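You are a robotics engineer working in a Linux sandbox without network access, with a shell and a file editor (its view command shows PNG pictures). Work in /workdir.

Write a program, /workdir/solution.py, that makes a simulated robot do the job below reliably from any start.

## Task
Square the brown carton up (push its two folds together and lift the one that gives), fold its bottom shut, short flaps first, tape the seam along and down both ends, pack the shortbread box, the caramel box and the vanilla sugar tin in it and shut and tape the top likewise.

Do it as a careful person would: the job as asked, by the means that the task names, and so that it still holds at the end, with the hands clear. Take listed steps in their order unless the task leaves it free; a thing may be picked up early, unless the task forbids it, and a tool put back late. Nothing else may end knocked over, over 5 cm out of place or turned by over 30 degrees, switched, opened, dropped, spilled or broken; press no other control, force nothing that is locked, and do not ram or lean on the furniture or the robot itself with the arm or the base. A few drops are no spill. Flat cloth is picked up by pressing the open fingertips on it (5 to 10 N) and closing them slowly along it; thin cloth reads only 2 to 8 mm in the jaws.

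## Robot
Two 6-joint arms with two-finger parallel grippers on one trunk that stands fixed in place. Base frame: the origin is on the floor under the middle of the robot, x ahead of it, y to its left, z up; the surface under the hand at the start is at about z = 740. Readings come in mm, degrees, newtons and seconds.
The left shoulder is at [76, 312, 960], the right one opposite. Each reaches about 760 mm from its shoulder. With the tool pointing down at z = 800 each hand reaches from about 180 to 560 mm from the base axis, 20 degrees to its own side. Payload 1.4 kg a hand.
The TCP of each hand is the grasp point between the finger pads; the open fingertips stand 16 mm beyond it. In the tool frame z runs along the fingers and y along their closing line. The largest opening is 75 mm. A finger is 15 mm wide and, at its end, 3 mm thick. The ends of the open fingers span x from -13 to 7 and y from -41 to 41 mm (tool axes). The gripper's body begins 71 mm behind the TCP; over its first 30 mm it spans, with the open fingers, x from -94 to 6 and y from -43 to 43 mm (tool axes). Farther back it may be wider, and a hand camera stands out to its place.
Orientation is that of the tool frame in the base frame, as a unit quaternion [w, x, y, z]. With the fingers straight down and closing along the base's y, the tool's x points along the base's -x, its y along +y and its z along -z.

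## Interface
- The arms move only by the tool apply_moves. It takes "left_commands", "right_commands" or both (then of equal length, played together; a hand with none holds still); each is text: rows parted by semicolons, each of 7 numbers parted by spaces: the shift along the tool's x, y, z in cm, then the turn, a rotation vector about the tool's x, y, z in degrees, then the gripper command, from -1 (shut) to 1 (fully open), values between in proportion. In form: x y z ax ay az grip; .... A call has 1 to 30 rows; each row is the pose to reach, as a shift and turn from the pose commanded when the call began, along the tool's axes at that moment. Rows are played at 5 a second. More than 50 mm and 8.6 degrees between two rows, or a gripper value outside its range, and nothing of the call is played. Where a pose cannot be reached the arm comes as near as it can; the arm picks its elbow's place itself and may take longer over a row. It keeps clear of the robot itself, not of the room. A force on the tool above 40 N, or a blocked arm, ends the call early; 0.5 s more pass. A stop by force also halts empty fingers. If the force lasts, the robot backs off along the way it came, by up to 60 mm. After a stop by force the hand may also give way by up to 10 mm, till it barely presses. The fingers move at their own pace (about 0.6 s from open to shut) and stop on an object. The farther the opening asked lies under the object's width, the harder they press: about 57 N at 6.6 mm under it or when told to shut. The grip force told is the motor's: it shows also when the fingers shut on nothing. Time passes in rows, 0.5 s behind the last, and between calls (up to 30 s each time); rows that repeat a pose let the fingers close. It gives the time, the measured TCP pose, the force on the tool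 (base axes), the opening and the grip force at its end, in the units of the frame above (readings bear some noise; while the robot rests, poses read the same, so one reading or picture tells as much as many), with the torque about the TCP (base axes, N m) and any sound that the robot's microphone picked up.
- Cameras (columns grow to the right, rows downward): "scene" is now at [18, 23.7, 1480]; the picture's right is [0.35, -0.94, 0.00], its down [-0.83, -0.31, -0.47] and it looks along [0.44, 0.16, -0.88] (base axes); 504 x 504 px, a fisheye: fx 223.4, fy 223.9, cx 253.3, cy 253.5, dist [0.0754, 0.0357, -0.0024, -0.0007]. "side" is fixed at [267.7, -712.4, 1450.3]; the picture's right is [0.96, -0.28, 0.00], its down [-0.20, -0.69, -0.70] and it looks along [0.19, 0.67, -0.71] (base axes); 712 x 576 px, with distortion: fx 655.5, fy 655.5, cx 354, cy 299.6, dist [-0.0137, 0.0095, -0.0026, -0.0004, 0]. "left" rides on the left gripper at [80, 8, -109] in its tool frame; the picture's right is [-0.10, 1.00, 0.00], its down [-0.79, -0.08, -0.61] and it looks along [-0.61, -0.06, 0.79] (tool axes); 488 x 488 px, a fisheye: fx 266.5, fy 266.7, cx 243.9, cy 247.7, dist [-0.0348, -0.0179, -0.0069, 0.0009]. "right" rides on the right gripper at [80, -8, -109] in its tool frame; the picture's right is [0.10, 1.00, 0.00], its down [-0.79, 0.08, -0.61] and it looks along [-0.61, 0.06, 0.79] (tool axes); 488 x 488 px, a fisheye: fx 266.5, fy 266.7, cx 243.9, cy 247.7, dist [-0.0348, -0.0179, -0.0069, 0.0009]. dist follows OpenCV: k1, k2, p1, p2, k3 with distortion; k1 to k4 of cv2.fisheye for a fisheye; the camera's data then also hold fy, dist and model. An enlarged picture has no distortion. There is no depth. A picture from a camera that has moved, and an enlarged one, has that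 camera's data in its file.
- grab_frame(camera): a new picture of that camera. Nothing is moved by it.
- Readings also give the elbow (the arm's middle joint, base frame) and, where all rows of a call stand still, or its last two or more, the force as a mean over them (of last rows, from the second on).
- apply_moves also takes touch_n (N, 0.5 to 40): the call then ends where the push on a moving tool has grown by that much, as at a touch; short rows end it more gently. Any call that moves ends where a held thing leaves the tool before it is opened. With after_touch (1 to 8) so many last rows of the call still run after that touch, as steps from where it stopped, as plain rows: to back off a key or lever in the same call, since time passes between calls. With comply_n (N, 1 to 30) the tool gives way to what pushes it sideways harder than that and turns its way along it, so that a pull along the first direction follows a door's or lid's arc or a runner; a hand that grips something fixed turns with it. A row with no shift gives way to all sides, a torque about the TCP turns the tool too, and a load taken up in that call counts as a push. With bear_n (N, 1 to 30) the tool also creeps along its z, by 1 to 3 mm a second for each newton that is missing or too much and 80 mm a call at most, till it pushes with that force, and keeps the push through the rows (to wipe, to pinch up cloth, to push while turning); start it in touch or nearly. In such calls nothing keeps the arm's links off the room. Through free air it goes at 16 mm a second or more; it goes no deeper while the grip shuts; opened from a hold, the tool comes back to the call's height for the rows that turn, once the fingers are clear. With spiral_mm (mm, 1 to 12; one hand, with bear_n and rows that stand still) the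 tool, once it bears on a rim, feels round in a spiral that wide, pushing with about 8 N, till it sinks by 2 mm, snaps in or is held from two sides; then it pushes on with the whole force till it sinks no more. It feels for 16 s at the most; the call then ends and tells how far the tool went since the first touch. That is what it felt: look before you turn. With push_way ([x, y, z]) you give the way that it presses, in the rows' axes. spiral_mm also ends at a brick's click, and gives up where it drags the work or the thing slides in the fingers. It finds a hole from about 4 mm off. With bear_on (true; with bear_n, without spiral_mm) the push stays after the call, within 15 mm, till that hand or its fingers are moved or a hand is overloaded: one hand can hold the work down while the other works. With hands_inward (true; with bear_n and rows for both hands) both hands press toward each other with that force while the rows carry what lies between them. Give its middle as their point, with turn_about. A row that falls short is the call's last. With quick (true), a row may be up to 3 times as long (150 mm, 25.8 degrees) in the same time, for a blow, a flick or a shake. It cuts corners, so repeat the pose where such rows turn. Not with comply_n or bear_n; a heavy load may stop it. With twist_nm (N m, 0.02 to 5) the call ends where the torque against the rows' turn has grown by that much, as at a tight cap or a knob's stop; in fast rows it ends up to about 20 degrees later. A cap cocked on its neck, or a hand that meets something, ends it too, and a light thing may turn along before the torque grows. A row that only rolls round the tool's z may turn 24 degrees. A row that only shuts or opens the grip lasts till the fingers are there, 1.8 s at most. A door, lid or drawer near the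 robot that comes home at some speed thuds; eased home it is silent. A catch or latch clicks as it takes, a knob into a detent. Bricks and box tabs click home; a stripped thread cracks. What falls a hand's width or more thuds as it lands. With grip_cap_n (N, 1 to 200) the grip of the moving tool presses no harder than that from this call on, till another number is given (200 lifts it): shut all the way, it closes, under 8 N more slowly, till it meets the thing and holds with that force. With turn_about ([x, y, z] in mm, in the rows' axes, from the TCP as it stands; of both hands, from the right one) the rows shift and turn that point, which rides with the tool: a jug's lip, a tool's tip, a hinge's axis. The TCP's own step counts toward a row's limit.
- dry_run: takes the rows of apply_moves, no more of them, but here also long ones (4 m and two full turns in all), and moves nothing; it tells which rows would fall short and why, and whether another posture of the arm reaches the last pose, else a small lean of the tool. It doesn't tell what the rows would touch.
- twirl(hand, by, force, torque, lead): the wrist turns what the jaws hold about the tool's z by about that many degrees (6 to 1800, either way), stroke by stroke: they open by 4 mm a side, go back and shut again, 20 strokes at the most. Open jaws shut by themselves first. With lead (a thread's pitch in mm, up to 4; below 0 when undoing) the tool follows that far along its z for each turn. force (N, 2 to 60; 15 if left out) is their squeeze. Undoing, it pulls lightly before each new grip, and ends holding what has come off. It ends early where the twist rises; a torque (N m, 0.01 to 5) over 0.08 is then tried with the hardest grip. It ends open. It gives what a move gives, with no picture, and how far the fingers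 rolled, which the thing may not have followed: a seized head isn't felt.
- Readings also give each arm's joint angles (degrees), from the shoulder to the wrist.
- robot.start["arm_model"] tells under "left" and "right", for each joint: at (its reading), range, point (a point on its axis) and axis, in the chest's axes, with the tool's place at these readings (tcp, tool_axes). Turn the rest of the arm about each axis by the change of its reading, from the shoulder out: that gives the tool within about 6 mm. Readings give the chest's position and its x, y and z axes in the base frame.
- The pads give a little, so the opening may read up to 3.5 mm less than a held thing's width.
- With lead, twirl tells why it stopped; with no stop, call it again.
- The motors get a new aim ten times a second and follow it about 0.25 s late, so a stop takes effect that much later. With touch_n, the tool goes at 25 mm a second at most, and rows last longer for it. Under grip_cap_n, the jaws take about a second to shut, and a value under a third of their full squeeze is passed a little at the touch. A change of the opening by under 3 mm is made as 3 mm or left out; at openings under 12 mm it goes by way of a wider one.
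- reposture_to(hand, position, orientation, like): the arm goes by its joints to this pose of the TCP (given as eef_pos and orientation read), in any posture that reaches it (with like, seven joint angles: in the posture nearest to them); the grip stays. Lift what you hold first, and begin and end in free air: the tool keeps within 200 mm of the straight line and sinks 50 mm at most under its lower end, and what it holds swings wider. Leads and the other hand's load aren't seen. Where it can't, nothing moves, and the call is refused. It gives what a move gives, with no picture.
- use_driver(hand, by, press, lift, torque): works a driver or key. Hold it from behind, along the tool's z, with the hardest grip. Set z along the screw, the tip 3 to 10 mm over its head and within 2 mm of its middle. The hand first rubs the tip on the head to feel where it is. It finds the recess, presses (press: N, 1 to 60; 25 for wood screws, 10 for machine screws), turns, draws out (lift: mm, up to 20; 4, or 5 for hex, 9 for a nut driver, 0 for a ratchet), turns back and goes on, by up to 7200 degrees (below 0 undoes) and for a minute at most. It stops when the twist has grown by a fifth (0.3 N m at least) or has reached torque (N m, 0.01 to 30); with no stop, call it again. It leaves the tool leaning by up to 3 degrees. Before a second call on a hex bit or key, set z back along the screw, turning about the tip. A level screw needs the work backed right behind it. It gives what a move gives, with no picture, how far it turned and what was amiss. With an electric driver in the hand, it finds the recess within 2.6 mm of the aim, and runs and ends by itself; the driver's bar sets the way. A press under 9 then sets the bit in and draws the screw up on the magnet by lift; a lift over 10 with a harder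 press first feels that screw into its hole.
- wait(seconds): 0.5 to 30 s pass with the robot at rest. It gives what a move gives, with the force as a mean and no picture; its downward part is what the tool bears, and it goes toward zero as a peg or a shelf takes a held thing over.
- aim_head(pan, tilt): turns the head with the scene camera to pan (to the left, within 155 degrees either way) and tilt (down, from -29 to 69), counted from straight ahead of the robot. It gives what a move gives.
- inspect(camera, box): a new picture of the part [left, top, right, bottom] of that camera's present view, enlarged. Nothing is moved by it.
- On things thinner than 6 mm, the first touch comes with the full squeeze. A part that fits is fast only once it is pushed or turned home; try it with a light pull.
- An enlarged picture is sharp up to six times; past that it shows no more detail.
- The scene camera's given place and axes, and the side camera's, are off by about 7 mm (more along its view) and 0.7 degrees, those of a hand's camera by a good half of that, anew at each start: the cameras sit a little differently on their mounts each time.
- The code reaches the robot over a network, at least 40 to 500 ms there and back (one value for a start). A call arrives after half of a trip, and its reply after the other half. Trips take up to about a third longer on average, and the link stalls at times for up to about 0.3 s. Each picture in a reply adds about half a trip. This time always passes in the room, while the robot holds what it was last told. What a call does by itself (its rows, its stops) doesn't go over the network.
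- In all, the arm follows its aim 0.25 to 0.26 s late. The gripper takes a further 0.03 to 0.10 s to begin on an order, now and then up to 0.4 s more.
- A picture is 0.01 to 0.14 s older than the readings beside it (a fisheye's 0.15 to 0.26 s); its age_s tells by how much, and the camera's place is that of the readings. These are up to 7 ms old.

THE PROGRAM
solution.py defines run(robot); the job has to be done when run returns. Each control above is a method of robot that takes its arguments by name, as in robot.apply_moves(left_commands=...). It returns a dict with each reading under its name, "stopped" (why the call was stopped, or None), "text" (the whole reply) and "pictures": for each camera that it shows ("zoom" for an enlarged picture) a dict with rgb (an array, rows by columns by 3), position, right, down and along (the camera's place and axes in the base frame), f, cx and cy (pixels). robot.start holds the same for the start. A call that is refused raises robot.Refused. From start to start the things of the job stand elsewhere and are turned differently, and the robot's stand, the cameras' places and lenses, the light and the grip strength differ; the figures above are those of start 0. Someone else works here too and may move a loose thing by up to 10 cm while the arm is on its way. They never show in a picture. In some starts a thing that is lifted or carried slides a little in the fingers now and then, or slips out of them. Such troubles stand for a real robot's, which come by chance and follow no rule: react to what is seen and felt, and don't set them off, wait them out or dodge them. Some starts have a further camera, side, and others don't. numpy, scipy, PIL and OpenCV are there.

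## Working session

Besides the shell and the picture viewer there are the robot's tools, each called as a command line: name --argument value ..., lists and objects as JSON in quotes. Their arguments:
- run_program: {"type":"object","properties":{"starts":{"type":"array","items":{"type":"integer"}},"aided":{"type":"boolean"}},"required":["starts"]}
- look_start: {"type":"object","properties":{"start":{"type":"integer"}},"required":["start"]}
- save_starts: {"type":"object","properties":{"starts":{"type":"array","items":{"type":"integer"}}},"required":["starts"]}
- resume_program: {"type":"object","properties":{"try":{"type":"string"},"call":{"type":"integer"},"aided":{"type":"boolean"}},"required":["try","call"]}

Start 0 reads:
clock: 0.0
left_eef_pos: [318.6, 533.1, 953.1]
left_orientation: [0.0, -0.001, 1.0, 0.007]
left_contact_force: [-0.2, 0.2, 0.1]
left_wrist_torque: [0.02, -0.02, -0.01]
left_opening: 75.0
left_gripper_force: 0.0
left_joint angles: [-37.4, 24.1, 0.0, 81.3, 74.0, 90.6, -37.2]
left_elbow: [162.1, 378.0, 1201.0]
right_eef_pos: [311.4, -118.0, 952.9]
right_orientation: [-0.001, -0.002, 1.0, 0.003]
right_contact_force: [0.3, 0.1, 0.0]
right_wrist_torque: [0.01, -0.01, 0.03]
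right_opening: 75.0
right_gripper_force: 0.0
right_joint angles: [31.5, 16.5, 0.0, 91.8, 71.6, 89.7, 31.3]
right_elbow: [141.1, -249.8, 1213.0]
chest position: [0.0, -0.1, 960.0]
chest axes: [[1.0, 0.0, 0.0], [0.0, 1.0, 0.0], [0.0, 0.0, 1.0]]
head pan, tilt: [20.3, 62.0]
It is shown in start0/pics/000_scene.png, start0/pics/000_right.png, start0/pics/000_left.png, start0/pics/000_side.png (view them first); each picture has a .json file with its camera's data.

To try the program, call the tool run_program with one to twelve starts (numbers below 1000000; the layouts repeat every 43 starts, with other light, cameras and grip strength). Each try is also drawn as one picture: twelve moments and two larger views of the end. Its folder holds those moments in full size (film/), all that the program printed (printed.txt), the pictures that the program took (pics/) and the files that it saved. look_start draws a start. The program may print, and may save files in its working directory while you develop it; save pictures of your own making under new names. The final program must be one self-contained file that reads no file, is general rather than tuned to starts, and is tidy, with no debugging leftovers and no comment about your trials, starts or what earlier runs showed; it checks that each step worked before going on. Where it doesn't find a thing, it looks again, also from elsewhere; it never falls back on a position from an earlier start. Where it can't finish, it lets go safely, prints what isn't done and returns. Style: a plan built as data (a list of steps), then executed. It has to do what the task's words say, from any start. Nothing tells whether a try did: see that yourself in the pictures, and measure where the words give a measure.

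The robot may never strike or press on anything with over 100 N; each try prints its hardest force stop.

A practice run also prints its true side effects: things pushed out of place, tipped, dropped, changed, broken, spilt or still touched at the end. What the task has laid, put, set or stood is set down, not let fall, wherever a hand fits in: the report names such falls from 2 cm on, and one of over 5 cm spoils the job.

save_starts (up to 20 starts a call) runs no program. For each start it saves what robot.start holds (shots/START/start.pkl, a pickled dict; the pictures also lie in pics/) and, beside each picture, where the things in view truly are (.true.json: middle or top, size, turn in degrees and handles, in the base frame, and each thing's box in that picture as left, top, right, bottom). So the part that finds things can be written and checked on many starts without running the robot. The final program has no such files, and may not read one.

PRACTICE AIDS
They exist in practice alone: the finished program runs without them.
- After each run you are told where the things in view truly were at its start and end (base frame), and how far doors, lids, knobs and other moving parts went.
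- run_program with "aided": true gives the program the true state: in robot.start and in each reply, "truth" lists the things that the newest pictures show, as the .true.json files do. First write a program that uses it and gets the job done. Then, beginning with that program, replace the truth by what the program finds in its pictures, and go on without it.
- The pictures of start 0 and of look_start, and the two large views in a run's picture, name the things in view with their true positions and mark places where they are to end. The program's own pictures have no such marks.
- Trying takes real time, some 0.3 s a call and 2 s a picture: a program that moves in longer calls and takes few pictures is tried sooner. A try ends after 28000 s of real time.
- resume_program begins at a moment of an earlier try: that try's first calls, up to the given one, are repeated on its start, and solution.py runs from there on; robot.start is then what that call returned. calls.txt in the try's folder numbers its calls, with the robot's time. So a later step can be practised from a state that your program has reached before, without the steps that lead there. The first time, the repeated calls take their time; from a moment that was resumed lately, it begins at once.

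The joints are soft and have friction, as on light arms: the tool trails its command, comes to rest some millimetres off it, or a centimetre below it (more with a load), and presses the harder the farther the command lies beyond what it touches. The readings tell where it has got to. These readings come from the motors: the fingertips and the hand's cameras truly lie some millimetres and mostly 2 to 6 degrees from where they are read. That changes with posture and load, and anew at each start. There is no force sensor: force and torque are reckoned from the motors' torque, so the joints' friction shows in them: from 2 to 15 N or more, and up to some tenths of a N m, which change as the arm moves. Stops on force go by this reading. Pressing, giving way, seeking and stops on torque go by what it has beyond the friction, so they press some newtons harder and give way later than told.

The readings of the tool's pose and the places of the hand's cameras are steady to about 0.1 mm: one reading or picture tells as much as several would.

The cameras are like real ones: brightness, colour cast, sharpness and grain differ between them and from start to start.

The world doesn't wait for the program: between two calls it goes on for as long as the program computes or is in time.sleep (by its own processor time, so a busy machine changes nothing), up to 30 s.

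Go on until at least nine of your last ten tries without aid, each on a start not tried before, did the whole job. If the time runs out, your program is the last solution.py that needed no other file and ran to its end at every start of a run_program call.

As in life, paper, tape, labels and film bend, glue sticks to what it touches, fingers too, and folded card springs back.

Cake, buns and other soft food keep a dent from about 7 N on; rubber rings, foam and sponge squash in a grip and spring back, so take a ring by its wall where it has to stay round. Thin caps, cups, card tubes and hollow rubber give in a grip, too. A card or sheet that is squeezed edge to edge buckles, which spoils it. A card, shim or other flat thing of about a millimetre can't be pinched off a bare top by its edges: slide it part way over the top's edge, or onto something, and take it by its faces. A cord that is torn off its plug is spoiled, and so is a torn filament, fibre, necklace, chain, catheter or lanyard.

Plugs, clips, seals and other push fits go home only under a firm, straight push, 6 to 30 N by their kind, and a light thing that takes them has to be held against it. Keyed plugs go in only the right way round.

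```bash
cd /workdir; ls -laR . | head -50; cat start0/pics/*.json; nproc; free -g; python3 -V
```

```text
.:
total 16
drwxr-xr-x  4 agent agent 4096 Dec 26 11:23 .
drwxr-xr-x 22 root  root  4096 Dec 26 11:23 ..
drwxr-xr-x  2 agent agent 4096 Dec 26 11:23 pics
drwxr-xr-x  3 agent agent 4096 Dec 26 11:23 start0

./pics:
total 8
drwxr-xr-x 2 agent agent 4096 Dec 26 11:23 .
drwxr-xr-x 4 agent agent 4096 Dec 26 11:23 ..

./start0:
total 12
drwxr-xr-x 3 agent agent 4096 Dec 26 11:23 .
drwxr-xr-x 4 agent agent 4096 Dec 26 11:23 ..
drwxr-xr-x 2 agent agent 4096 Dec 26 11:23 pics

./start0/pics:
total 1588
drwxr-xr-x 2 agent agent   4096 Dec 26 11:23 .
drwxr-xr-x 3 agent agent   4096 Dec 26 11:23 ..
-rw-r--r-- 1 agent agent    274 Jan  1  1970 000_left.json
-rw-r--r-- 1 agent agent 297157 Jan  1  1970 000_left.png
-rw-r--r-- 1 agent agent    273 Jan  1  1970 000_right.json
-rw-r--r-- 1 agent agent 339802 Jan  1  1970 000_right.png
-rw-r--r-- 1 agent agent    271 Jan  1  1970 000_scene.json
-rw-r--r-- 1 agent agent 406996 Jan  1  1970 000_scene.png
-rw-r--r-- 1 agent agent    273 Jan  1  1970 000_side.json
-rw-r--r-- 1 agent agent 548948 Jan  1  1970 000_side.png
{"position": [238.0, 539.3, 1062.0], "right": [0.0957, 0.9953, 0.0142], "down": [0.7874, -0.0844, 0.6106], "along": [0.609, -0.0473, -0.7918], "f": 266.5, "cx": 243.9, "cy": 247.7, "fy": 266.7, "dist": [-0.0348, -0.0179, -0.0069, 0.0009], "model": "fisheye", "age_s": 0.183}{"position": [231.1, -126.6, 1062.0], "right": [-0.0997, 0.995, 0.0065], "down": [0.7879, 0.075, 0.6112], "along": [0.6078, 0.0662, -0.7914], "f": 266.5, "cx": 243.9, "cy": 247.7, "fy": 266.7, "dist": [-0.0348, -0.0179, -0.0069, 0.0009], "model": "fisheye", "age_s": 0.242}{"position": [18.0, 23.7, 1480.0], "right": [0.3473, -0.9377, 0.0], "down": [-0.8278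, -0.3066, -0.4698], "along": [0.4406, 0.1632, -0.8828], "f": 223.4, "cx": 253.3, "cy": 253.5, "fy": 223.9, "dist": [0.0754, 0.0357, -0.0024, -0.0007], "model": "fisheye", "age_s": 0.216}{"position": [267.7, -712.4, 1450.3], "right": [0.961, -0.2765, 0.0], "down": [-0.1974, -0.6863, -0.7], "along": [0.1935, 0.6727, -0.7141], "f": 655.5, "cx": 354.0, "cy": 299.6, "fy": 655.5, "dist": [-0.0137, 0.0095, -0.0026, -0.0004, 0], "model": "radial", "age_s": 0.044}2
               total        used        free      shared  buff/cache   available
Mem:               3           0           3           0           0           3
Swap:              0           0           0
Python 3.13.15
```

View /workdir/start0/pics/000_scene.png

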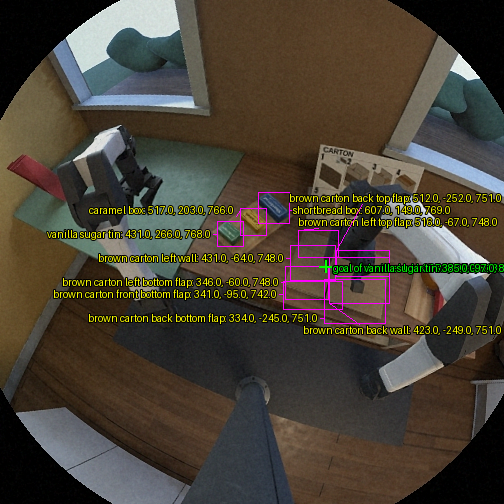

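View /workdir/start0/pics/000_side.png

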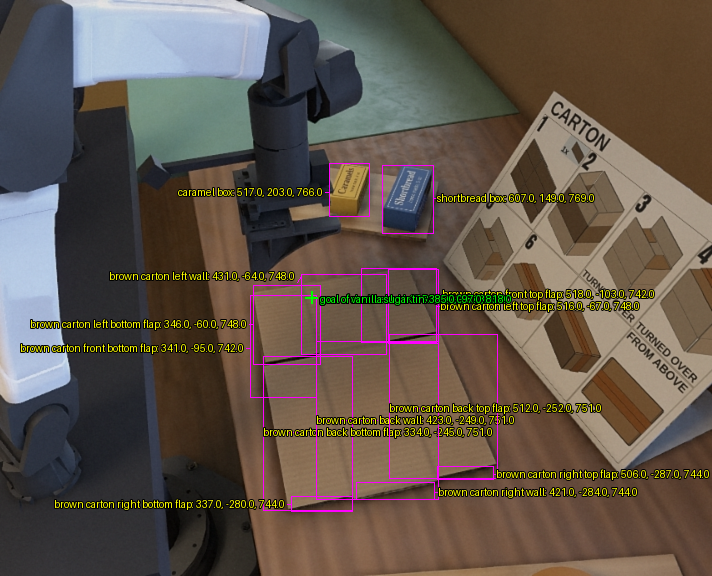

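View /workdir/start0/pics/000_left.png

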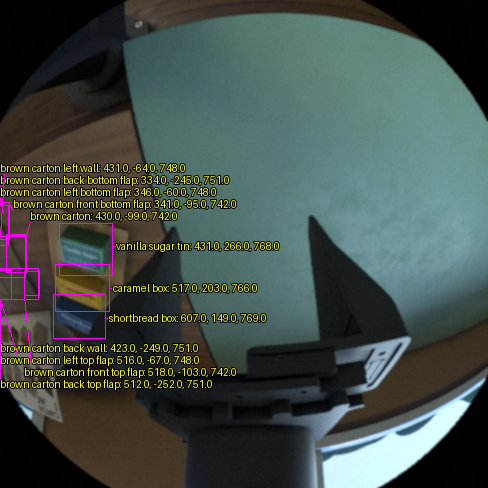

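View /workdir/start0/pics/000_right.png

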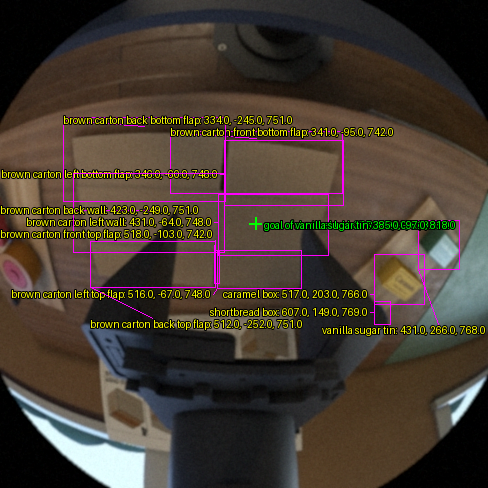

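save_starts --starts '[0,1,2,3,4,5,6,7,8,9,10,11,12,13,14,15,16,17,18,19]'

```text
shots/0: start.pkl, pics/000_scene.true.json, pics/000_right.true.json, pics/000_left.true.json, pics/000_side.true.json
shots/1: start.pkl, pics/000_scene.true.json, pics/000_right.true.json, pics/000_left.true.json, pics/000_side.true.json
shots/2: start.pkl, pics/000_scene.true.json, pics/000_right.true.json, pics/000_left.true.json, pics/000_side.true.json
shots/3: start.pkl, pics/000_scene.true.json, pics/000_right.true.json, pics/000_left.true.json, pics/000_side.true.json
shots/4: start.pkl, pics/000_scene.true.json, pics/000_right.true.json, pics/000_left.true.json, pics/000_side.true.json
shots/5: start.pkl, pics/000_scene.true.json, pics/000_right.true.json, pics/000_left.true.json, pics/000_side.true.json
shots/6: start.pkl, pics/000_scene.true.json, pics/000_right.true.json, pics/000_left.true.json, pics/000_side.true.json
shots/7: start.pkl, pics/000_scene.true.json, pics/000_right.true.json, pics/000_left.true.json, pics/000_side.true.json
shots/8: start.pkl, pics/000_scene.true.json, pics/000_right.true.json, pics/000_left.true.json, pics/000_side.true.json
shots/9: start.pkl, pics/000_scene.true.json, pics/000_right.true.json, pics/000_left.true.json, pics/000_side.true.json
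shots/10: start.pkl, pics/000_scene.true.json, pics/000_right.true.json, pics/000_left.true.json, pics/000_side.true.json
shots/11: start.pkl, pics/000_scene.true.json, pics/000_right.true.json, pics/000_left.true.json, pics/000_side.true.json
shots/12: start.pkl, pics/000_scene.true.json, pics/000_right.true.json, pics/000_left.true.json, pics/000_side.true.json
shots/13: start.pkl, pics/000_scene.true.json, pics/000_right.true.json, pics/000_left.true.json, pics/000_side.true.json
shots/14: start.pkl, pics/000_scene.true.json, pics/000_right.true.json, pics/000_left.true.json, pics/000_side.true.json
shots/15: start.pkl, pics/000_scene.true.json, pics/000_right.true.json, pics/000_left.true.json, pics/000_side.true.json
shots/16: start.pkl, pics/000_scene.true.json, pics/000_right.true.json, pics/000_left.true.json, pics/000_side.true.json
shots/17: start.pkl, pics/000_scene.true.json, pics/000_right.true.json, pics/000_left.true.json, pics/000_side.true.json
shots/18: start.pkl, pics/000_scene.true.json, pics/000_right.true.json, pics/000_left.true.json, pics/000_side.true.json
shots/19: start.pkl, pics/000_scene.true.json, pics/000_right.true.json, pics/000_left.true.json, pics/000_side.true.json
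```

look_start --start 1

```text
clock: 0.0
left_eef_pos: [220.4, 502.9, 1020.9]
left_orientation: [0.001, -0.001, 1.0, 0.007]
left_contact_force: [-0.7, 0.0, 0.6]
left_wrist_torque: [0.01, -0.01, -0.02]
left_opening: 75.0
left_gripper_force: 0.2
left_joint angles: [-44.5, 3.5, 0.0, 91.6, 84.3, 90.5, -44.4]
left_elbow: [86.0, 324.8, 1224.0]
right_eef_pos: [324.2, -75.7, 952.4]
right_orientation: [0.0, -0.002, 1.0, 0.003]
right_contact_force: [0.5, 0.2, 0.0]
right_wrist_torque: [-0.01, -0.01, -0.01]
right_opening: 75.0
right_gripper_force: 0.1
right_joint angles: [35.9, 24.3, 0.0, 81.3, 74.2, 89.7, 35.7]
right_elbow: [164.0, -225.0, 1200.9]
chest position: [-0.0, 0.1, 960.0]
chest axes: [[1.0, 0.0, 0.0], [0.0, 1.0, 0.0], [0.0, 0.0, 1.0]]
head pan, tilt: [32.6, 46.7]
pictures: runs/002_start1/pics/000_scene.png, runs/002_start1/pics/000_right.png, runs/002_start1/pics/000_left.png, runs/002_start1/pics/000_side.png
```

```bash
cd /workdir; cat shots/0/pics/000_scene.true.json | python3 -m json.tool | tr -d ' \n' | sed 's/{"name/\n{"name/g'; echo; python3 -c "
import pickle
s=pickle.load(open('shots/0/start.pkl','rb'))
for k,v in s.items():
    if k=='pictures':
        for c,p in v.items(): print(c,{a:(b if a!='rgb' else b.shape) for a,b in p.items()})
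    else: print(k,v)
"; pip list 2>/dev/null
```

```text
{"time_s":0.0,"things":[
{"name":"browncarton","centre":[430.0,-99.0,742.0],"size":[220.0,101.0,4.0],"yaw":-92.0,"tilt":0,"foot_top_z":[740.0,743.0]},
{"name":"shortbreadbox","centre":[607.0,149.0,769.0],"size":[130.0,55.0,40.0],"yaw":58.0,"tilt":0,"foot_top_z":[749.0,789.0],"box":[258,192,289,223]},
{"name":"browncartoninside","top":[385.0,-97.0,818.0],"size":[208.0,138.0],"yaw":-92.0},
{"name":"caramelbox","centre":[517.0,203.0,766.0],"size":[100.0,50.0,35.0],"yaw":62.0,"tilt":0,"foot_top_z":[749.0,784.0],"box":[240,208,266,235]},
{"name":"vanillasugartin","centre":[431.0,266.0,768.0],"size":[85.0,55.0,38.0],"yaw":66.0,"tilt":0,"foot_top_z":[749.0,787.0],"box":[217,221,243,246]},
{"name":"browncartonfrontbottomflap","centre":[341.0,-95.0,742.0],"handles":[[313.0,-58.0,742.0]],"moves":"turns","axis":[0.04,1.0,0.0],"pivot":[379.0,-97.0,742.0],"now":0.0,"shut_open":[90.0,0.0],"box":[283,281,342,309]},
{"name":"browncartonleftbottomflap","centre":[346.0,-60.0,748.0],"handles":[[315.0,-83.0,749.0]],"moves":"turns","axis":[-0.04,-1.0,0.03],"pivot":[384.0,-62.0,748.0],"now":0.0,"shut_open":[90.0,0.0],"box":[285,266,328,299]},
{"name":"browncartonbackbottomflap","centre":[334.0,-245.0,751.0],"handles":[[303.0,-279.0,751.0]],"moves":"turns","axis":[-0.04,-1.0,0.0],"pivot":[372.0,-246.0,751.0],"now":0.0,"shut_open":[90.0,0.0],"box":[324,279,385,323]},
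{"name":"browncartonleftwall","centre":[431.0,-64.0,748.0],"moves":"turns","axis":[-1.0,0.04,0.0],"pivot":[428.0,-139.0,749.0],"now":2.0,"shut_open":[90.0,0.0],"box":[290,245,335,280]},
{"name":"browncartonrightbottomflap","centre":[337.0,-280.0,744.0],"handles":[[308.0,-255.0,744.0]],"moves":"turns","axis":[0.04,1.0,-0.03],"pivot":[375.0,-282.0,744.0],"now":-0.0,"shut_open":[90.0,0.0]},
{"name":"browncartonbackwall","centre":[423.0,-249.0,751.0],"moves":"turns","axis":[-1.0,0.04,0.0],"pivot":[418.0,-358.0,749.0],"now":178.0,"shut_open":[90.0,0.0],"box":[329,257,389,303]},
{"name":"browncartonrightwall","centre":[421.0,-284.0,744.0],"moves":"turns","axis":[-1.0,0.04,0.0],"pivot":[425.0,-209.0,743.0],"now":2.0,"shut_open":[90.0,0.0]},
{"name":"browncartonlefttopflap","centre":[516.0,-67.0,748.0],"handles":[[546.0,-69.0,748.0]],"moves":"turns","axis":[0.04,1.0,-0.03],"pivot":[478.0,-66.0,748.0],"now":0.0,"shut_open":[90.0,0.0],"box":[298,230,338,257]},
{"name":"browncartonfronttopflap","centre":[518.0,-103.0,742.0],"handles":[[548.0,-104.0,742.0]],"moves":"turns","axis":[-0.04,-1.0,0.0],"pivot":[480.0,-101.0,742.0],"now":0.0,"shut_open":[90.0,0.0]},
{"name":"browncartonbacktopflap","centre":[512.0,-252.0,751.0],"handles":[[541.0,-254.0,751.0]],"moves":"turns","axis":[0.04,1.0,0.0],"pivot":[474.0,-251.0,751.0],"now":0.0,"shut_open":[90.0,0.0],"box":[336,250,389,276]},
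{"name":"browncartonrighttopflap","centre":[506.0,-287.0,744.0],"handles":[[536.0,-289.0,744.0]],"moves":"turns","axis":[-0.04,-1.0,0.03],"pivot":[468.0,-286.0,744.0],"now":-0.0,"shut_open":[90.0,0.0]}]}
stopped None
text clock: 0.0
left_eef_pos: [318.6, 533.1, 953.1]
left_orientation: [0.0, -0.001, 1.0, 0.007]
left_contact_force: [-0.2, 0.2, 0.1]
left_wrist_torque: [0.02, -0.02, -0.01]
left_opening: 75.0
left_gripper_force: 0.0
left_joint angles: [-37.4, 24.1, 0.0, 81.3, 74.0, 90.6, -37.2]
left_elbow: [162.1, 378.0, 1201.0]
right_eef_pos: [311.4, -118.0, 952.9]
right_orientation: [-0.001, -0.002, 1.0, 0.003]
right_contact_force: [0.3, 0.1, 0.0]
right_wrist_torque: [0.01, -0.01, 0.03]
right_opening: 75.0
right_gripper_force: 0.0
right_joint angles: [31.5, 16.5, 0.0, 91.8, 71.6, 89.7, 31.3]
right_elbow: [141.1, -249.8, 1213.0]
chest position: [0.0, -0.1, 960.0]
chest axes: [[1.0, 0.0, 0.0], [0.0, 1.0, 0.0], [0.0, 0.0, 1.0]]
head pan, tilt: [20.3, 62.0]
clock 0.0
left_eef_pos [318.6, 533.1, 953.1]
left_orientation [0.0, -0.001, 1.0, 0.007]
left_contact_force [-0.2, 0.2, 0.1]
left_wrist_torque [0.02, -0.02, -0.01]
left_opening 75.0
left_gripper_force 0.0
left_joint angles [-37.4, 24.1, 0.0, 81.3, 74.0, 90.6, -37.2]
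left_elbow [162.1, 378.0, 1201.0]
right_eef_pos [311.4, -118.0, 952.9]
right_orientation [-0.001, -0.002, 1.0, 0.003]
right_contact_force [0.3, 0.1, 0.0]
right_wrist_torque [0.01, -0.01, 0.03]
right_opening 75.0
right_gripper_force 0.0
right_joint angles [31.5, 16.5, 0.0, 91.8, 71.6, 89.7, 31.3]
right_elbow [141.1, -249.8, 1213.0]
chest position [0.0, -0.1, 960.0]
chest axes [[1.0, 0.0, 0.0], [0.0, 1.0, 0.0], [0.0, 0.0, 1.0]]
head pan, tilt [20.3, 62.0]
scene {'position': array([  18. ,   23.7, 1480. ]), 'right': array([ 0.3473, -0.9377,  0.    ]), 'down': array([-0.8278, -0.3066, -0.4698]), 'along': array([ 0.4406,  0.1632, -0.8828]), 'f': 223.4, 'cx': 253.3, 'cy': 253.5, 'fy': 223.9, 'dist': array([ 0.0754,  0.0357, -0.0024, -0.0007]), 'model': 'fisheye', 'age_s': 0.216, 'rgb': (504, 504, 3)}
right {'position': array([ 231.1, -126.6, 1062. ]), 'right': array([-0.0997,  0.995 ,  0.0065]), 'down': array([0.7879, 0.075 , 0.6112]), 'along': array([ 0.6078,  0.0662, -0.7914]), 'f': 266.5, 'cx': 243.9, 'cy': 247.7, 'fy': 266.7, 'dist': array([-0.0348, -0.0179, -0.0069,  0.0009]), 'model': 'fisheye', 'age_s': 0.242, 'rgb': (488, 488, 3)}
left {'position': array([ 238. ,  539.3, 1062. ]), 'right': array([0.0957, 0.9953, 0.0142]), 'down': array([ 0.7874, -0.0844,  0.6106]), 'along': array([ 0.609 , -0.0473, -0.7918]), 'f': 266.5, 'cx': 243.9, 'cy': 247.7, 'fy': 266.7, 'dist': array([-0.0348, -0.0179, -0.0069,  0.0009]), 'model': 'fisheye', 'age_s': 0.183, 'rgb': (488, 488, 3)}
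side {'position': array([ 267.7, -712.4, 1450.3]), 'right': array([ 0.961 , -0.2765,  0.    ]), 'down': array([-0.1974, -0.6863, -0.7   ]), 'along': array([ 0.1935,  0.6727, -0.7141]), 'f': 655.5, 'cx': 354.0, 'cy': 299.6, 'fy': 655.5, 'dist': array([-0.0137,  0.0095, -0.0026, -0.0004,  0.    ]), 'model': 'radial', 'age_s': 0.044, 'rgb': (576, 712, 3)}
arm_model {'left': {'at': [-37.36, 24.15, 0.0, 81.34, 74.03, 90.62, -37.25], 'range': [[-148.0, 173.0], [-88.0, 118.0], [0.0, 0.0], [2.0, 175.0], [-88.0, 88.0], [2.0, 178.0], [-118.0, 118.0]], 'point': [[60.0, 300.0, -40.9], [75.9, 312.1, 0.0], [75.9, 312.1, 0.0], [161.8, 377.7, 240.9], [362.2, 530.6, 233.3], [394.0, 555.0, 159.6], [362.6, 531.5, 124.0]], 'axis': [[0.0, 0.0, -1.0], [-0.6068, 0.7949, 0.0], [0.0, 0.0, 0.0], [-0.6068, 0.7949, 0.0], [-0.6068, 0.7949, 0.0], [0.7948, 0.6068, 0.0084], [-0.0001, -0.0137, 0.9999]], 'slides': [False, False, False, False, False, False, False], 'tcp': [318.7, 533.2, -7.0], 'tool_axes': [[-1.0, -0.002, -0.0001], [-0.002, 0.9999, 0.0137], [0.0001, 0.0137, -0.9999]]}, 'right': {'at': [31.51, 16.5, 0.0, 91.8, 71.57, 89.68, 31.34], 'range': [[-148.0, 173.0], [-88.0, 118.0], [0.0, 0.0], [2.0, 175.0], [-88.0, 88.0], [2.0, 178.0], [-118.0, 118.0]], 'point': [[60.0, -300.0, -40.9], [77.0, -289.5, 0.0], [77.0, -289.5, 0.0], [141.0, -250.3, 253.1], [355.3, -118.9, 233.2], [389.2, -98.2, 159.3], [355.5, -118.7, 123.9]], 'axis': [[0.0, 0.0, 1.0], [-0.5226, 0.8526, 0.0], [0.0, 0.0, 0.0], [-0.5226, 0.8526, 0.0], [-0.5226, 0.8526, 0.0], [-0.8526, -0.5226, -0.0023], [-0.001, 0.006, -1.0]], 'slides': [False, False, False, False, False, False, False], 'tcp': [311.3, -118.0, -7.1], 'tool_axes': [[-1.0, -0.0029, 0.0009], [-0.0029, 1.0, 0.006], [-0.001, 0.006, -1.0]]}}
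```

View /workdir/shots/1/pics/000_side.png

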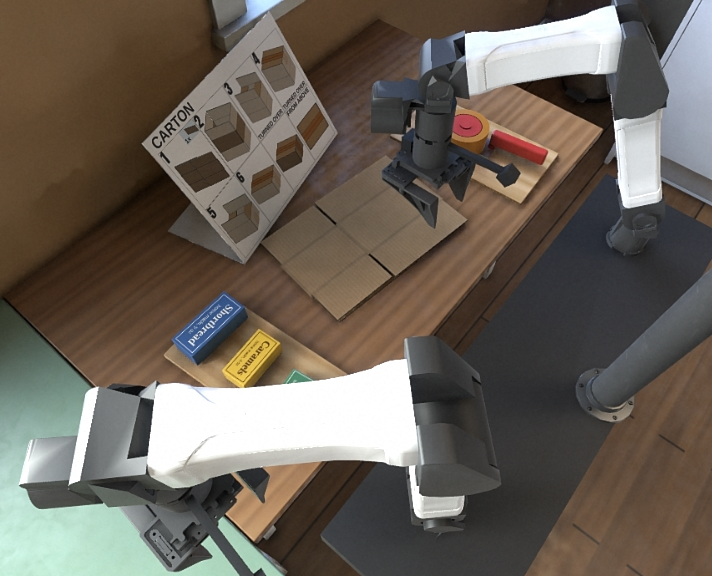

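View /workdir/shots/1/pics/000_scene.png

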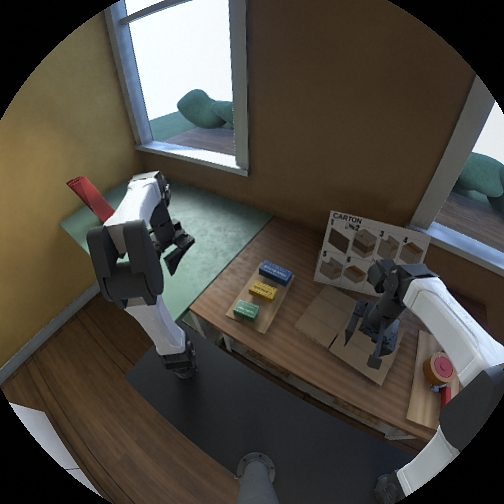

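```bash
cd /workdir; python3 -c "
import json,glob,pickle
for s in range(20):
    T={}
    for f in glob.glob(f'shots/{s}/pics/*.true.json'):
        for t in json.load(open(f))['things']: T[t['name']]=t
    st=pickle.load(open(f'shots/{s}/start.pkl','rb'))
    print(s, st['left_eef_pos'], st['right_eef_pos'], st['chest position'], st['head pan, tilt'], st['pictures']['side']['position'])
    for n,t in T.items():
        if 'flap' in n or 'wall' in n: continue
        print('    ',n,{k:v for k,v in t.items() if k not in('name','box')})
" | head -150
python3 -c "
from PIL import Image
W=Image.new('RGB',(712*3,576*2))
for i,s in enumerate([2,3,4,5,6,7]):
    W.paste(Image.open(f'shots/{s}/pics/000_side.png'),(712*(i%3),576*(i//3)))
W.save('/tmp/a.png')
"
```

```text
0 [318.6, 533.1, 953.1] [311.4, -118.0, 952.9] [0.0, -0.1, 960.0] [20.3, 62.0] [ 267.7 -712.4 1450.3]
     brown carton {'centre': [430.0, -99.0, 742.0], 'size': [220.0, 101.0, 4.0], 'yaw': -92.0, 'tilt': 0, 'foot_top_z': [740.0, 743.0]}
     shortbread box {'centre': [607.0, 149.0, 769.0], 'size': [130.0, 55.0, 40.0], 'yaw': 58.0, 'tilt': 0, 'foot_top_z': [749.0, 789.0]}
     brown carton inside {'top': [385.0, -97.0, 818.0], 'size': [208.0, 138.0], 'yaw': -92.0}
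     caramel box {'centre': [517.0, 203.0, 766.0], 'size': [100.0, 50.0, 35.0], 'yaw': 62.0, 'tilt': 0, 'foot_top_z': [749.0, 784.0]}
     vanilla sugar tin {'centre': [431.0, 266.0, 768.0], 'size': [85.0, 55.0, 38.0], 'yaw': 66.0, 'tilt': 0, 'foot_top_z': [749.0, 787.0]}
1 [220.4, 502.9, 1020.9] [324.2, -75.7, 952.4] [-0.0, 0.1, 960.0] [32.6, 46.7] [  74.4  478.9 1648.8]
     brown carton {'centre': [507.0, -4.0, 742.0], 'size': [220.0, 101.0, 4.0], 'yaw': -99.0, 'tilt': 0, 'foot_top_z': [740.0, 743.0]}
     shortbread box {'centre': [562.0, 291.0, 769.0], 'size': [130.0, 55.0, 40.0], 'yaw': 90.0, 'tilt': 0, 'foot_top_z': [749.0, 789.0]}
     brown carton inside {'top': [463.0, 3.0, 818.0], 'size': [208.0, 138.0], 'yaw': -99.0}
     caramel box {'centre': [457.0, 287.0, 766.0], 'size': [100.0, 50.0, 35.0], 'yaw': 95.0, 'tilt': 0, 'foot_top_z': [749.0, 784.0]}
     vanilla sugar tin {'centre': [351.0, 294.0, 768.0], 'size': [85.0, 55.0, 38.0], 'yaw': 99.0, 'tilt': 0, 'foot_top_z': [749.0, 787.0]}
     sweets board {'centre': [457.0, 287.0, 744.0], 'size': [165.0, 300.0, 9.0], 'yaw': 95.0, 'tilt': 0, 'foot_top_z': [740.0, 749.0]}
     red tape gun {'centre': [448.0, -440.0, 778.0], 'size': [307.0, 125.0, 58.0], 'yaw': 8.0, 'tilt': 0, 'foot_top_z': [749.0, 807.0], 'handles': [[358.0, -470.0, 778.0]]}
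     tape board {'centre': [459.0, -441.0, 744.0], 'size': [190.0, 350.0, 9.0], 'yaw': -87.0, 'tilt': 0, 'foot_top_z': [740.0, 749.0]}
2 [287.0, 425.8, 1007.0] [293.4, -159.5, 1014.4] [-0.0, -0.0, 960.2] [20.8, 68.8] [ 150.6  564.5 1623.1]
     brown carton {'centre': [352.0, -149.0, 742.0], 'size': [220.0, 101.0, 4.0], 'yaw': -92.0, 'tilt': 0, 'foot_top_z': [740.0, 743.0]}
     shortbread box {'centre': [535.0, 68.0, 769.0], 'size': [130.0, 55.0, 40.0], 'yaw': 85.0, 'tilt': 0, 'foot_top_z': [749.0, 789.0]}
     brown carton inside {'top': [307.0, -147.0, 818.0], 'size': [208.0, 138.0], 'yaw': -92.0}
     caramel box {'centre': [430.0, 73.0, 766.0], 'size': [100.0, 50.0, 35.0], 'yaw': 90.0, 'tilt': 0, 'foot_top_z': [749.0, 784.0]}
     vanilla sugar tin {'centre': [325.0, 89.0, 768.0], 'size': [85.0, 55.0, 38.0], 'yaw': 94.0, 'tilt': 0, 'foot_top_z': [749.0, 787.0]}
     sweets board {'centre': [430.0, 73.0, 744.0], 'size': [165.0, 300.0, 9.0], 'yaw': 90.0, 'tilt': 0, 'foot_top_z': [740.0, 749.0]}
     red tape gun {'centre': [343.0, -512.0, 778.0], 'size': [307.0, 125.0, 58.0], 'yaw': 4.0, 'tilt': 0, 'foot_top_z': [749.0, 807.0], 'handles': [[251.0, -536.0, 778.0]]}
3 [297.7, 152.0, 1015.8] [349.1, -184.4, 952.7] [0.1, -0.0, 959.9] [10.3, 68.8] [  91.8 -674.9 1412.4]
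     shortbread box {'centre': [398.0, 222.0, 769.0], 'size': [130.0, 55.0, 40.0], 'yaw': -112.0, 'tilt': 0, 'foot_top_z': [749.0, 789.0]}
     brown carton inside {'top': [405.0, -105.0, 818.0], 'size': [208.0, 138.0], 'yaw': -96.0}
     caramel box {'centre': [496.0, 185.0, 766.0], 'size': [100.0, 50.0, 35.0], 'yaw': -108.0, 'tilt': 0, 'foot_top_z': [749.0, 784.0]}
     vanilla sugar tin {'centre': [592.0, 138.0, 768.0], 'size': [85.0, 55.0, 38.0], 'yaw': -104.0, 'tilt': 0, 'foot_top_z': [749.0, 787.0]}
     sweets board {'centre': [496.0, 185.0, 744.0], 'size': [165.0, 300.0, 9.0], 'yaw': -108.0, 'tilt': 0, 'foot_top_z': [740.0, 749.0]}
4 [351.1, 494.4, 951.5] [284.7, -174.2, 1016.3] [0.1, 0.2, 959.9] [-2.0, 49.8] [ 379.6 -760.3 1427.7]
     brown carton {'centre': [493.0, -157.0, 742.0], 'size': [220.0, 101.0, 4.0], 'yaw': -79.0, 'tilt': 0, 'foot_top_z': [740.0, 743.0]}
     shortbread box {'centre': [607.0, 74.0, 769.0], 'size': [130.0, 55.0, 40.0], 'yaw': 62.0, 'tilt': 0, 'foot_top_z': [749.0, 789.0]}
     brown carton inside {'top': [449.0, -165.0, 818.0], 'size': [208.0, 138.0], 'yaw': -79.0}
     caramel box {'centre': [513.0, 122.0, 766.0], 'size': [100.0, 50.0, 35.0], 'yaw': 66.0, 'tilt': 0, 'foot_top_z': [749.0, 784.0]}
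     vanilla sugar tin {'centre': [423.0, 178.0, 768.0], 'size': [85.0, 55.0, 38.0], 'yaw': 70.0, 'tilt': 0, 'foot_top_z': [749.0, 787.0]}
5 [327.0, 222.6, 1003.4] [271.3, -22.1, 952.9] [0.1, 0.0, 960.0] [7.6, 44.4] [ 448.1 -557.4 1532.5]
     brown carton {'centre': [456.0, -8.0, 742.0], 'size': [220.0, 101.0, 4.0], 'yaw': -85.0, 'tilt': 0, 'foot_top_z': [740.0, 743.0]}
     shortbread box {'centre': [461.0, 413.0, 769.0], 'size': [130.0, 55.0, 40.0], 'yaw': -175.0, 'tilt': 0, 'foot_top_z': [749.0, 789.0]}
     brown carton inside {'top': [411.0, -12.0, 818.0], 'size': [208.0, 138.0], 'yaw': -85.0}
     caramel box {'centre': [474.0, 309.0, 766.0], 'size': [100.0, 50.0, 35.0], 'yaw': -170.0, 'tilt': 0, 'foot_top_z': [749.0, 784.0]}
     vanilla sugar tin {'centre': [476.0, 203.0, 768.0], 'size': [85.0, 55.0, 38.0], 'yaw': -166.0, 'tilt': 0, 'foot_top_z': [749.0, 787.0]}
     sweets board {'centre': [474.0, 309.0, 744.0], 'size': [165.0, 300.0, 9.0], 'yaw': -170.0, 'tilt': 0, 'foot_top_z': [740.0, 749.0]}
6 [312.4, 116.6, 953.0] [316.8, -105.3, 953.0] [0.1, -0.1, 960.0] [28.8, 52.7] [ 141.  -610.9 1468.5]
     brown carton {'centre': [470.0, -106.0, 742.0], 'size': [220.0, 101.0, 4.0], 'yaw': -82.0, 'tilt': 0, 'foot_top_z': [740.0, 743.0]}
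     shortbread box {'centre': [395.0, 94.0, 769.0], 'size': [130.0, 55.0, 40.0], 'yaw': -3.0, 'tilt': 0, 'foot_top_z': [749.0, 789.0]}
     brown carton inside {'top': [426.0, -112.0, 818.0], 'size': [208.0, 138.0], 'yaw': -82.0}
     caramel box {'centre': [398.0, 199.0, 766.0], 'size': [100.0, 50.0, 35.0], 'yaw': 1.0, 'tilt': 0, 'foot_top_z': [749.0, 784.0]}
     vanilla sugar tin {'centre': [410.0, 305.0, 768.0], 'size': [85.0, 55.0, 38.0], 'yaw': 6.0, 'tilt': 0, 'foot_top_z': [749.0, 787.0]}
     sweets board {'centre': [398.0, 199.0, 744.0], 'size': [165.0, 300.0, 9.0], 'yaw': 1.0, 'tilt': 0, 'foot_top_z': [740.0, 749.0]}
7 [262.9, 586.4, 953.7] [272.5, -20.1, 952.3] [-0.1, -0.0, 960.0] [21.8, 42.1] [ 186.6 -537.  1467.3]
     brown carton {'centre': [426.0, -4.0, 742.0], 'size': [220.0, 101.0, 4.0], 'yaw': -96.0, 'tilt': 0, 'foot_top_z': [740.0, 743.0]}
     shortbread box {'centre': [418.0, 378.0, 769.0], 'size': [130.0, 55.0, 40.0], 'yaw': -136.0, 'tilt': 0, 'foot_top_z': [749.0, 789.0]}
     brown carton inside {'top': [382.0, 1.0, 818.0], 'size': [208.0, 138.0], 'yaw': -96.0}
     caramel box {'centre': [493.0, 304.0, 766.0], 'size': [100.0, 50.0, 35.0], 'yaw': -132.0, 'tilt': 0, 'foot_top_z': [749.0, 784.0]}
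     vanilla sugar tin {'centre': [561.0, 222.0, 768.0], 'size': [85.0, 55.0, 38.0], 'yaw': -128.0, 'tilt': 0, 'foot_top_z': [749.0, 787.0]}
8 [327.5, 522.7, 953.2] [352.9, -177.5, 952.6] [0.1, -0.3, 960.1] [18.0, 68.8] [ 475.3 -779.3 1371.2]
     brown carton {'centre': [486.0, -108.0, 742.0], 'size': [220.0, 101.0, 4.0], 'yaw': -82.0, 'tilt': 0, 'foot_top_z': [740.0, 743.0]}
     shortbread box {'centre': [455.0, 255.0, 769.0], 'size': [130.0, 55.0, 40.0], 'yaw': -134.0, 'tilt': 0, 'foot_top_z': [749.0, 789.0]}
     brown carton inside {'top': [442.0, -114.0, 818.0], 'size': [208.0, 138.0], 'yaw': -82.0}
     caramel box {'centre': [533.0, 184.0, 766.0], 'size': [100.0, 50.0, 35.0], 'yaw': -130.0, 'tilt': 0, 'foot_top_z': [749.0, 784.0]}
     vanilla sugar tin {'centre': [604.0, 106.0, 768.0], 'size': [85.0, 55.0, 38.0], 'yaw': -126.0, 'tilt': 0, 'foot_top_z': [749.0, 787.0]}
9 [349.4, 182.1, 953.8] [316.7, -105.6, 953.9] [0.1, 0.1, 960.1] [-18.3, 68.8] [  43.1 -705.6 1386.9]
     brown carton {'centre': [302.0, -102.0, 742.0], 'size': [220.0, 101.0, 4.0], 'yaw': -77.0, 'tilt': 0, 'foot_top_z': [740.0, 743.0]}
     shortbread box {'centre': [515.0, 267.0, 769.0], 'size': [130.0, 55.0, 40.0], 'yaw': 124.0, 'tilt': 0, 'foot_top_z': [749.0, 789.0]}
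     brown carton inside {'top': [259.0, -112.0, 818.0], 'size': [208.0, 138.0], 'yaw': -77.0}
     caramel box {'centre': [429.0, 205.0, 766.0], 'size': [100.0, 50.0, 35.0], 'yaw': 128.0, 'tilt': 0, 'foot_top_z': [749.0, 784.0]}
     vanilla sugar tin {'centre': [337.0, 152.0, 768.0], 'size': [85.0, 55.0, 38.0], 'yaw': 133.0, 'tilt': 0, 'foot_top_z': [749.0, 787.0]}
     sweets board {'centre': [429.0, 205.0, 744.0], 'size': [165.0, 300.0, 9.0], 'yaw': 128.0, 'tilt': 0, 'foot_top_z': [740.0, 749.0]}
10 [339.8, 199.5, 953.0] [311.4, -119.0, 952.7] [0.0, -0.0, 960.1] [-12.1, 36.3] [ 515.5 -622.8 1481.5]
     shortbread box {'centre': [442.0, 143.0, 769.0], 'size': [130.0, 55.0, 40.0], 'yaw': -17.0, 'tilt': 0, 'foot_top_z': [749.0, 789.0]}
     brown carton inside {'top': [441.0, -52.0, 818.0], 'size': [208.0, 138.0], 'yaw': -93.0}
     caramel box {'centre': [470.0, 244.0, 766.0], 'size': [100.0, 50.0, 35.0], 'yaw': -12.0, 'tilt': 0, 'foot_top_z': [749.0, 784.0]}
     vanilla sugar tin {'centre': [507.0, 344.0, 768.0], 'size': [85.0, 55.0, 38.0], 'yaw': -8.0, 'tilt': 0, 'foot_top_z': [749.0, 787.0]}
     sweets board {'centre': [470.0, 244.0, 744.0], 'size': [165.0, 300.0, 9.0], 'yaw': -12.0, 'tilt': 0, 'foot_top_z': [740.0, 749.0]}
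11 [260.6, 469.2, 952.3] [315.3, -108.9, 952.8] [-0.0, -0.1, 959.9] [17.0, 68.8] [ 307.  -682.6 1484.5]
     brown carton {'centre': [506.0, -106.0, 742.0], 'size': [220.0, 101.0, 4.0], 'yaw': -99.0, 'tilt': 0, 'foot_top_z': [740.0, 743.0]}
     shortbread box {'centre': [538.0, 295.0, 769.0], 'size': [130.0, 55.0, 40.0], 'yaw': 156.0, 'tilt': 0, 'foot_top_z': [749.0, 789.0]}
     brown carton inside {'top': [462.0, -100.0, 818.0], 'size': [208.0, 138.0], 'yaw': -99.0}
     caramel box {'centre': [497.0, 199.0, 766.0], 'size': [100.0, 50.0, 35.0], 'yaw': 160.0, 'tilt': 0, 'foot_top_z': [749.0, 784.0]}
     vanilla sugar tin {'centre': [446.0, 105.0, 768.0], 'size': [85.0, 55.0, 38.0], 'yaw': 164.0, 'tilt': 0, 'foot_top_z': [749.0, 787.0]}
12 [309.3, 128.0, 981.5] [280.6, -180.6, 1015.4] [0.2, -0.2, 959.7] [-18.1, 68.8] [ 250.  -612.5 1562.9]
     brown carton {'centre': [398.0, -155.0, 742.0], 'size': [220.0, 101.0, 4.0], 'yaw': -90.0, 'tilt': 0, 'foot_top_z': [740.0, 743.0]}
     shortbread box {'centre': [424.0, 234.0, 769.0], 'size': [130.0, 55.0, 40.0], 'yaw': 147.0, 'tilt': 0, 'foot_top_z': [749.0, 789.0]}
     brown carton inside {'top': [353.0, -155.0, 818.0], 'size': [208.0, 138.0], 'yaw': -90.0}
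     caramel box {'centre': [369.0, 144.0, 766.0], 'size': [100.0, 50.0, 35.0], 'yaw': 152.0, 'tilt': 0, 'foot_top_z': [749.0, 784.0]}
     vanilla sugar tin {'centre': [306.0, 58.0, 768.0], 'size': [85.0, 55.0, 38.0], 'yaw': 156.0, 'tilt': 0, 'foot_top_z': [749.0, 787.0]}
     sweets board {'centre': [369.0, 144.0, 744.0], 'size': [165.0, 300.0, 9.0], 'yaw': 152.0, 'tilt': 0, 'foot_top_z': [740.0, 749.0]}
13 [273.1, 446.7, 999.0] [253.2, -103.2, 1013.0] [0.0, -0.0, 960.0] [-2.5, 56.8] [ 193.2 -627.7 1601. ]
     brown carton {'centre': [491.0, -152.0, 742.0], 'size': [220.0, 101.0, 4.0], 'yaw': -84.0, 'tilt': 0, 'foot_top_z': [740.0, 743.0]}
     shortbread box {'centre': [628.0, 208.0, 769.0], 'size': [130.0, 55.0, 40.0], 'yaw': 116.0, 'tilt': 0, 'foot_top_z': [749.0, 789.0]}
     brown carton inside {'top': [447.0, -157.0, 818.0], 'size': [208.0, 138.0], 'yaw': -84.0}
     caramel box {'centre': [535.0, 159.0, 766.0], 'size': [100.0, 50.0, 35.0], 'yaw': 121.0, 'tilt': 0, 'foot_top_z': [749.0, 784.0]}
     vanilla sugar tin {'centre': [437.0, 118.0, 768.0], 'size': [85.0, 55.0, 38.0], 'yaw': 125.0, 'tilt': 0, 'foot_top_z': [749.0, 787.0]}
14 [289.4, 266.9, 994.7] [269.5, -49.1, 992.7] [-0.1, 0.1, 960.1] [40.5, 68.8] [ 662.7  -71.8 2086.4]
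     brown carton {'centre': [395.0, -8.0, 742.0], 'size': [220.0, 101.0, 4.0], 'yaw': -102.0, 'tilt': 0, 'foot_top_z': [740.0, 743.0]}
     shortbread box {'centre': [574.0, 362.0, 769.0], 'size': [130.0, 55.0, 40.0], 'yaw': 119.0, 'tilt': 0, 'foot_top_z': [749.0, 789.0]}
     brown carton inside {'top': [352.0, 1.0, 818.0], 'size': [208.0, 138.0], 'yaw': -102.0}
     caramel box {'centre': [483.0, 309.0, 766.0], 'size': [100.0, 50.0, 35.0], 'yaw': 123.0, 'tilt': 0, 'foot_top_z': [749.0, 784.0]}
     vanilla sugar tin {'centre': [387.0, 264.0, 768.0], 'size': [85.0, 55.0, 38.0], 'yaw': 127.0, 'tilt': 0, 'foot_top_z': [749.0, 787.0]}
     sweets board {'centre': [483.0, 309.0, 744.0], 'size': [165.0, 300.0, 9.0], 'yaw': 123.0, 'tilt': 0, 'foot_top_z': [740.0, 749.0]}
     red tape gun {'centre': [395.0, -393.0, 778.0], 'size': [307.0, 125.0, 58.0], 'yaw': 1.0, 'tilt': 0, 'foot_top_z': [749.0, 807.0], 'handles': [[302.0, -412.0, 778.0]]}
     tape board {'centre': [407.0, -396.0, 744.0], 'size': [190.0, 350.0, 9.0], 'yaw': -94.0, 'tilt': 0, 'foot_top_z': [740.0, 749.0]}
15 [282.9, 430.3, 1006.7] [293.1, -160.0, 1018.7] [0.1, 0.1, 960.0] [18.2, 51.2] [  76.4 -732.9 1396.2]
     brown carton {'centre': [353.0, -156.0, 742.0], 'size': [220.0, 101.0, 4.0], 'yaw': -92.0, 'tilt': 0, 'foot_top_z': [740.0, 743.0]}
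     shortbread box {'centre': [426.0, 155.0, 769.0], 'size': [130.0, 55.0, 40.0], 'yaw': 106.0, 'tilt': 0, 'foot_top_z': [749.0, 789.0]}
     brown carton inside {'top': [309.0, -154.0, 818.0], 'size': [208.0, 138.0], 'yaw': -92.0}
     caramel box {'centre': [326.0, 124.0, 766.0], 'size': [100.0, 50.0, 35.0], 'yaw': 110.0, 'tilt': 0, 'foot_top_z': [749.0, 784.0]}
     vanilla sugar tin {'centre': [222.0, 102.0, 768.0], 'size': [85.0, 55.0, 38.0], 'yaw': 114.0, 'tilt': 0, 'foot_top_z': [749.0, 787.0]}
16 [261.1, 466.0, 986.4] [306.0, -132.0, 1008.5] [0.1, -0.1, 960.1] [-4.8, 50.9] [ 254.  -639.6 1481.7]
     brown carton {'centre': [498.0, -105.0, 742.0], 'size': [220.0, 101.0, 4.0], 'yaw': -90.0, 'tilt': 0, 'foot_top_z': [740.0, 743.0]}
     shortbread box {'centre': [710.0, 255.0, 769.0], 'size': [130.0, 55.0, 40.0], 'yaw': 126.0, 'tilt': 0, 'foot_top_z': [749.0, 789.0]}
     brown carton inside {'top': [453.0, -105.0, 818.0], 'size': [208.0, 138.0], 'yaw': -90.0}
     caramel box {'centre': [627.0, 190.0, 766.0], 'size': [100.0, 50.0, 35.0], 'yaw': 131.0, 'tilt': 0, 'foot_top_z': [749.0, 784.0]}
     vanilla sugar tin {'centre': [538.0, 133.0, 768.0], 'size': [85.0, 55.0, 38.0], 'yaw': 135.0, 'tilt': 0, 'foot_top_z': [749.0, 787.0]}
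17 [327.2, 524.3, 952.1] [357.4, -166.9, 952.7] [-0.1, -0.0, 960.0] [-19.7, 35.0] [  68.7  581.1 1633.2]
     brown carton {'centre': [450.0, -98.0, 742.0], 'size': [220.0, 101.0, 4.0], 'yaw': -105.0, 'tilt': 0, 'foot_top_z': [740.0, 743.0]}
     shortbread box {'centre': [681.0, 125.0, 769.0], 'size': [130.0, 55.0, 40.0], 'yaw': 75.0, 'tilt': 0, 'foot_top_z': [749.0, 789.0]}
     brown carton inside {'top': [407.0, -87.0, 818.0], 'size': [208.0, 138.0], 'yaw': -105.0}
     caramel box {'centre': [578.0, 148.0, 766.0], 'size': [100.0, 50.0, 35.0], 'yaw': 80.0, 'tilt': 0, 'foot_top_z': [749.0, 784.0]}
     vanilla sugar tin {'centre': [478.0, 182.0, 768.0], 'size': [85.0, 55.0, 38.0], 'yaw': 84.0, 'tilt': 0, 'foot_top_z': [749.0, 787.0]}
     sweets board {'centre': [578.0, 148.0, 744.0], 'size': [165.0, 300.0, 9.0], 'yaw': 80.0, 'tilt': 0, 'foot_top_z': [740.0, 749.0]}
18 [258.3, 468.4, 1017.6] [317.6, -100.2, 952.6] [0.0, 0.1, 960.1] [26.3, 43.7] [ 423.5 -714.6 1532. ]
     brown carton {'centre': [425.0, -105.0, 742.0], 'size': [220.0, 101.0, 4.0], 'yaw': -99.0, 'tilt': 0, 'foot_top_z': [740.0, 743.0]}
     shortbread box {'centre': [564.0, 123.0, 769.0], 'size': [130.0, 55.0, 40.0], 'yaw': 41.0, 'tilt': 0, 'foot_top_z': [749.0, 789.0]}
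     brown carton inside {'top': [381.0, -98.0, 818.0], 'size': [208.0, 138.0], 'yaw': -99.0}
     caramel box {'centre': [492.0, 200.0, 766.0], 'size': [100.0, 50.0, 35.0], 'yaw': 46.0, 'tilt': 0, 'foot_top_z': [749.0, 784.0]}
     vanilla sugar tin {'centre': [428.0, 284.0, 768.0], 'size': [85.0, 55.0, 38.0], 'yaw': 50.0, 'tilt': 0, 'foot_top_z': [749.0, 787.0]}
19 [372.8, 229.3, 952.2] [268.2, -54.4, 996.1] [-0.1, 0.0, 959.9] [41.4, 50.4] [ 220.1 -458.9 1577.4]
     shortbread box {'centre': [483.0, 331.0, 769.0], 'size': [130.0, 55.0, 40.0], 'yaw': -136.0, 'tilt': 0, 'foot_top_z': [749.0, 789.0]}
     brown carton inside {'top': [442.0, -30.0, 818.0], 'size': [208.0, 138.0], 'yaw': -116.0}
     caramel box {'centre': [557.0, 257.0, 766.0], 'size': [100.0, 50.0, 35.0], 'yaw': -132.0, 'tilt': 0, 'foot_top_z': [749.0, 784.0]}
     vanilla sugar tin {'centre': [626.0, 176.0, 768.0], 'size': [85.0, 55.0, 38.0], 'yaw': -128.0, 'tilt': 0, 'foot_top_z': [749.0, 787.0]}
     sweets board {'centre': [557.0, 257.0, 744.0], 'size': [165.0, 300.0, 9.0], 'yaw': -132.0, 'tilt': 0, 'foot_top_z': [740.0, 749.0]}
```

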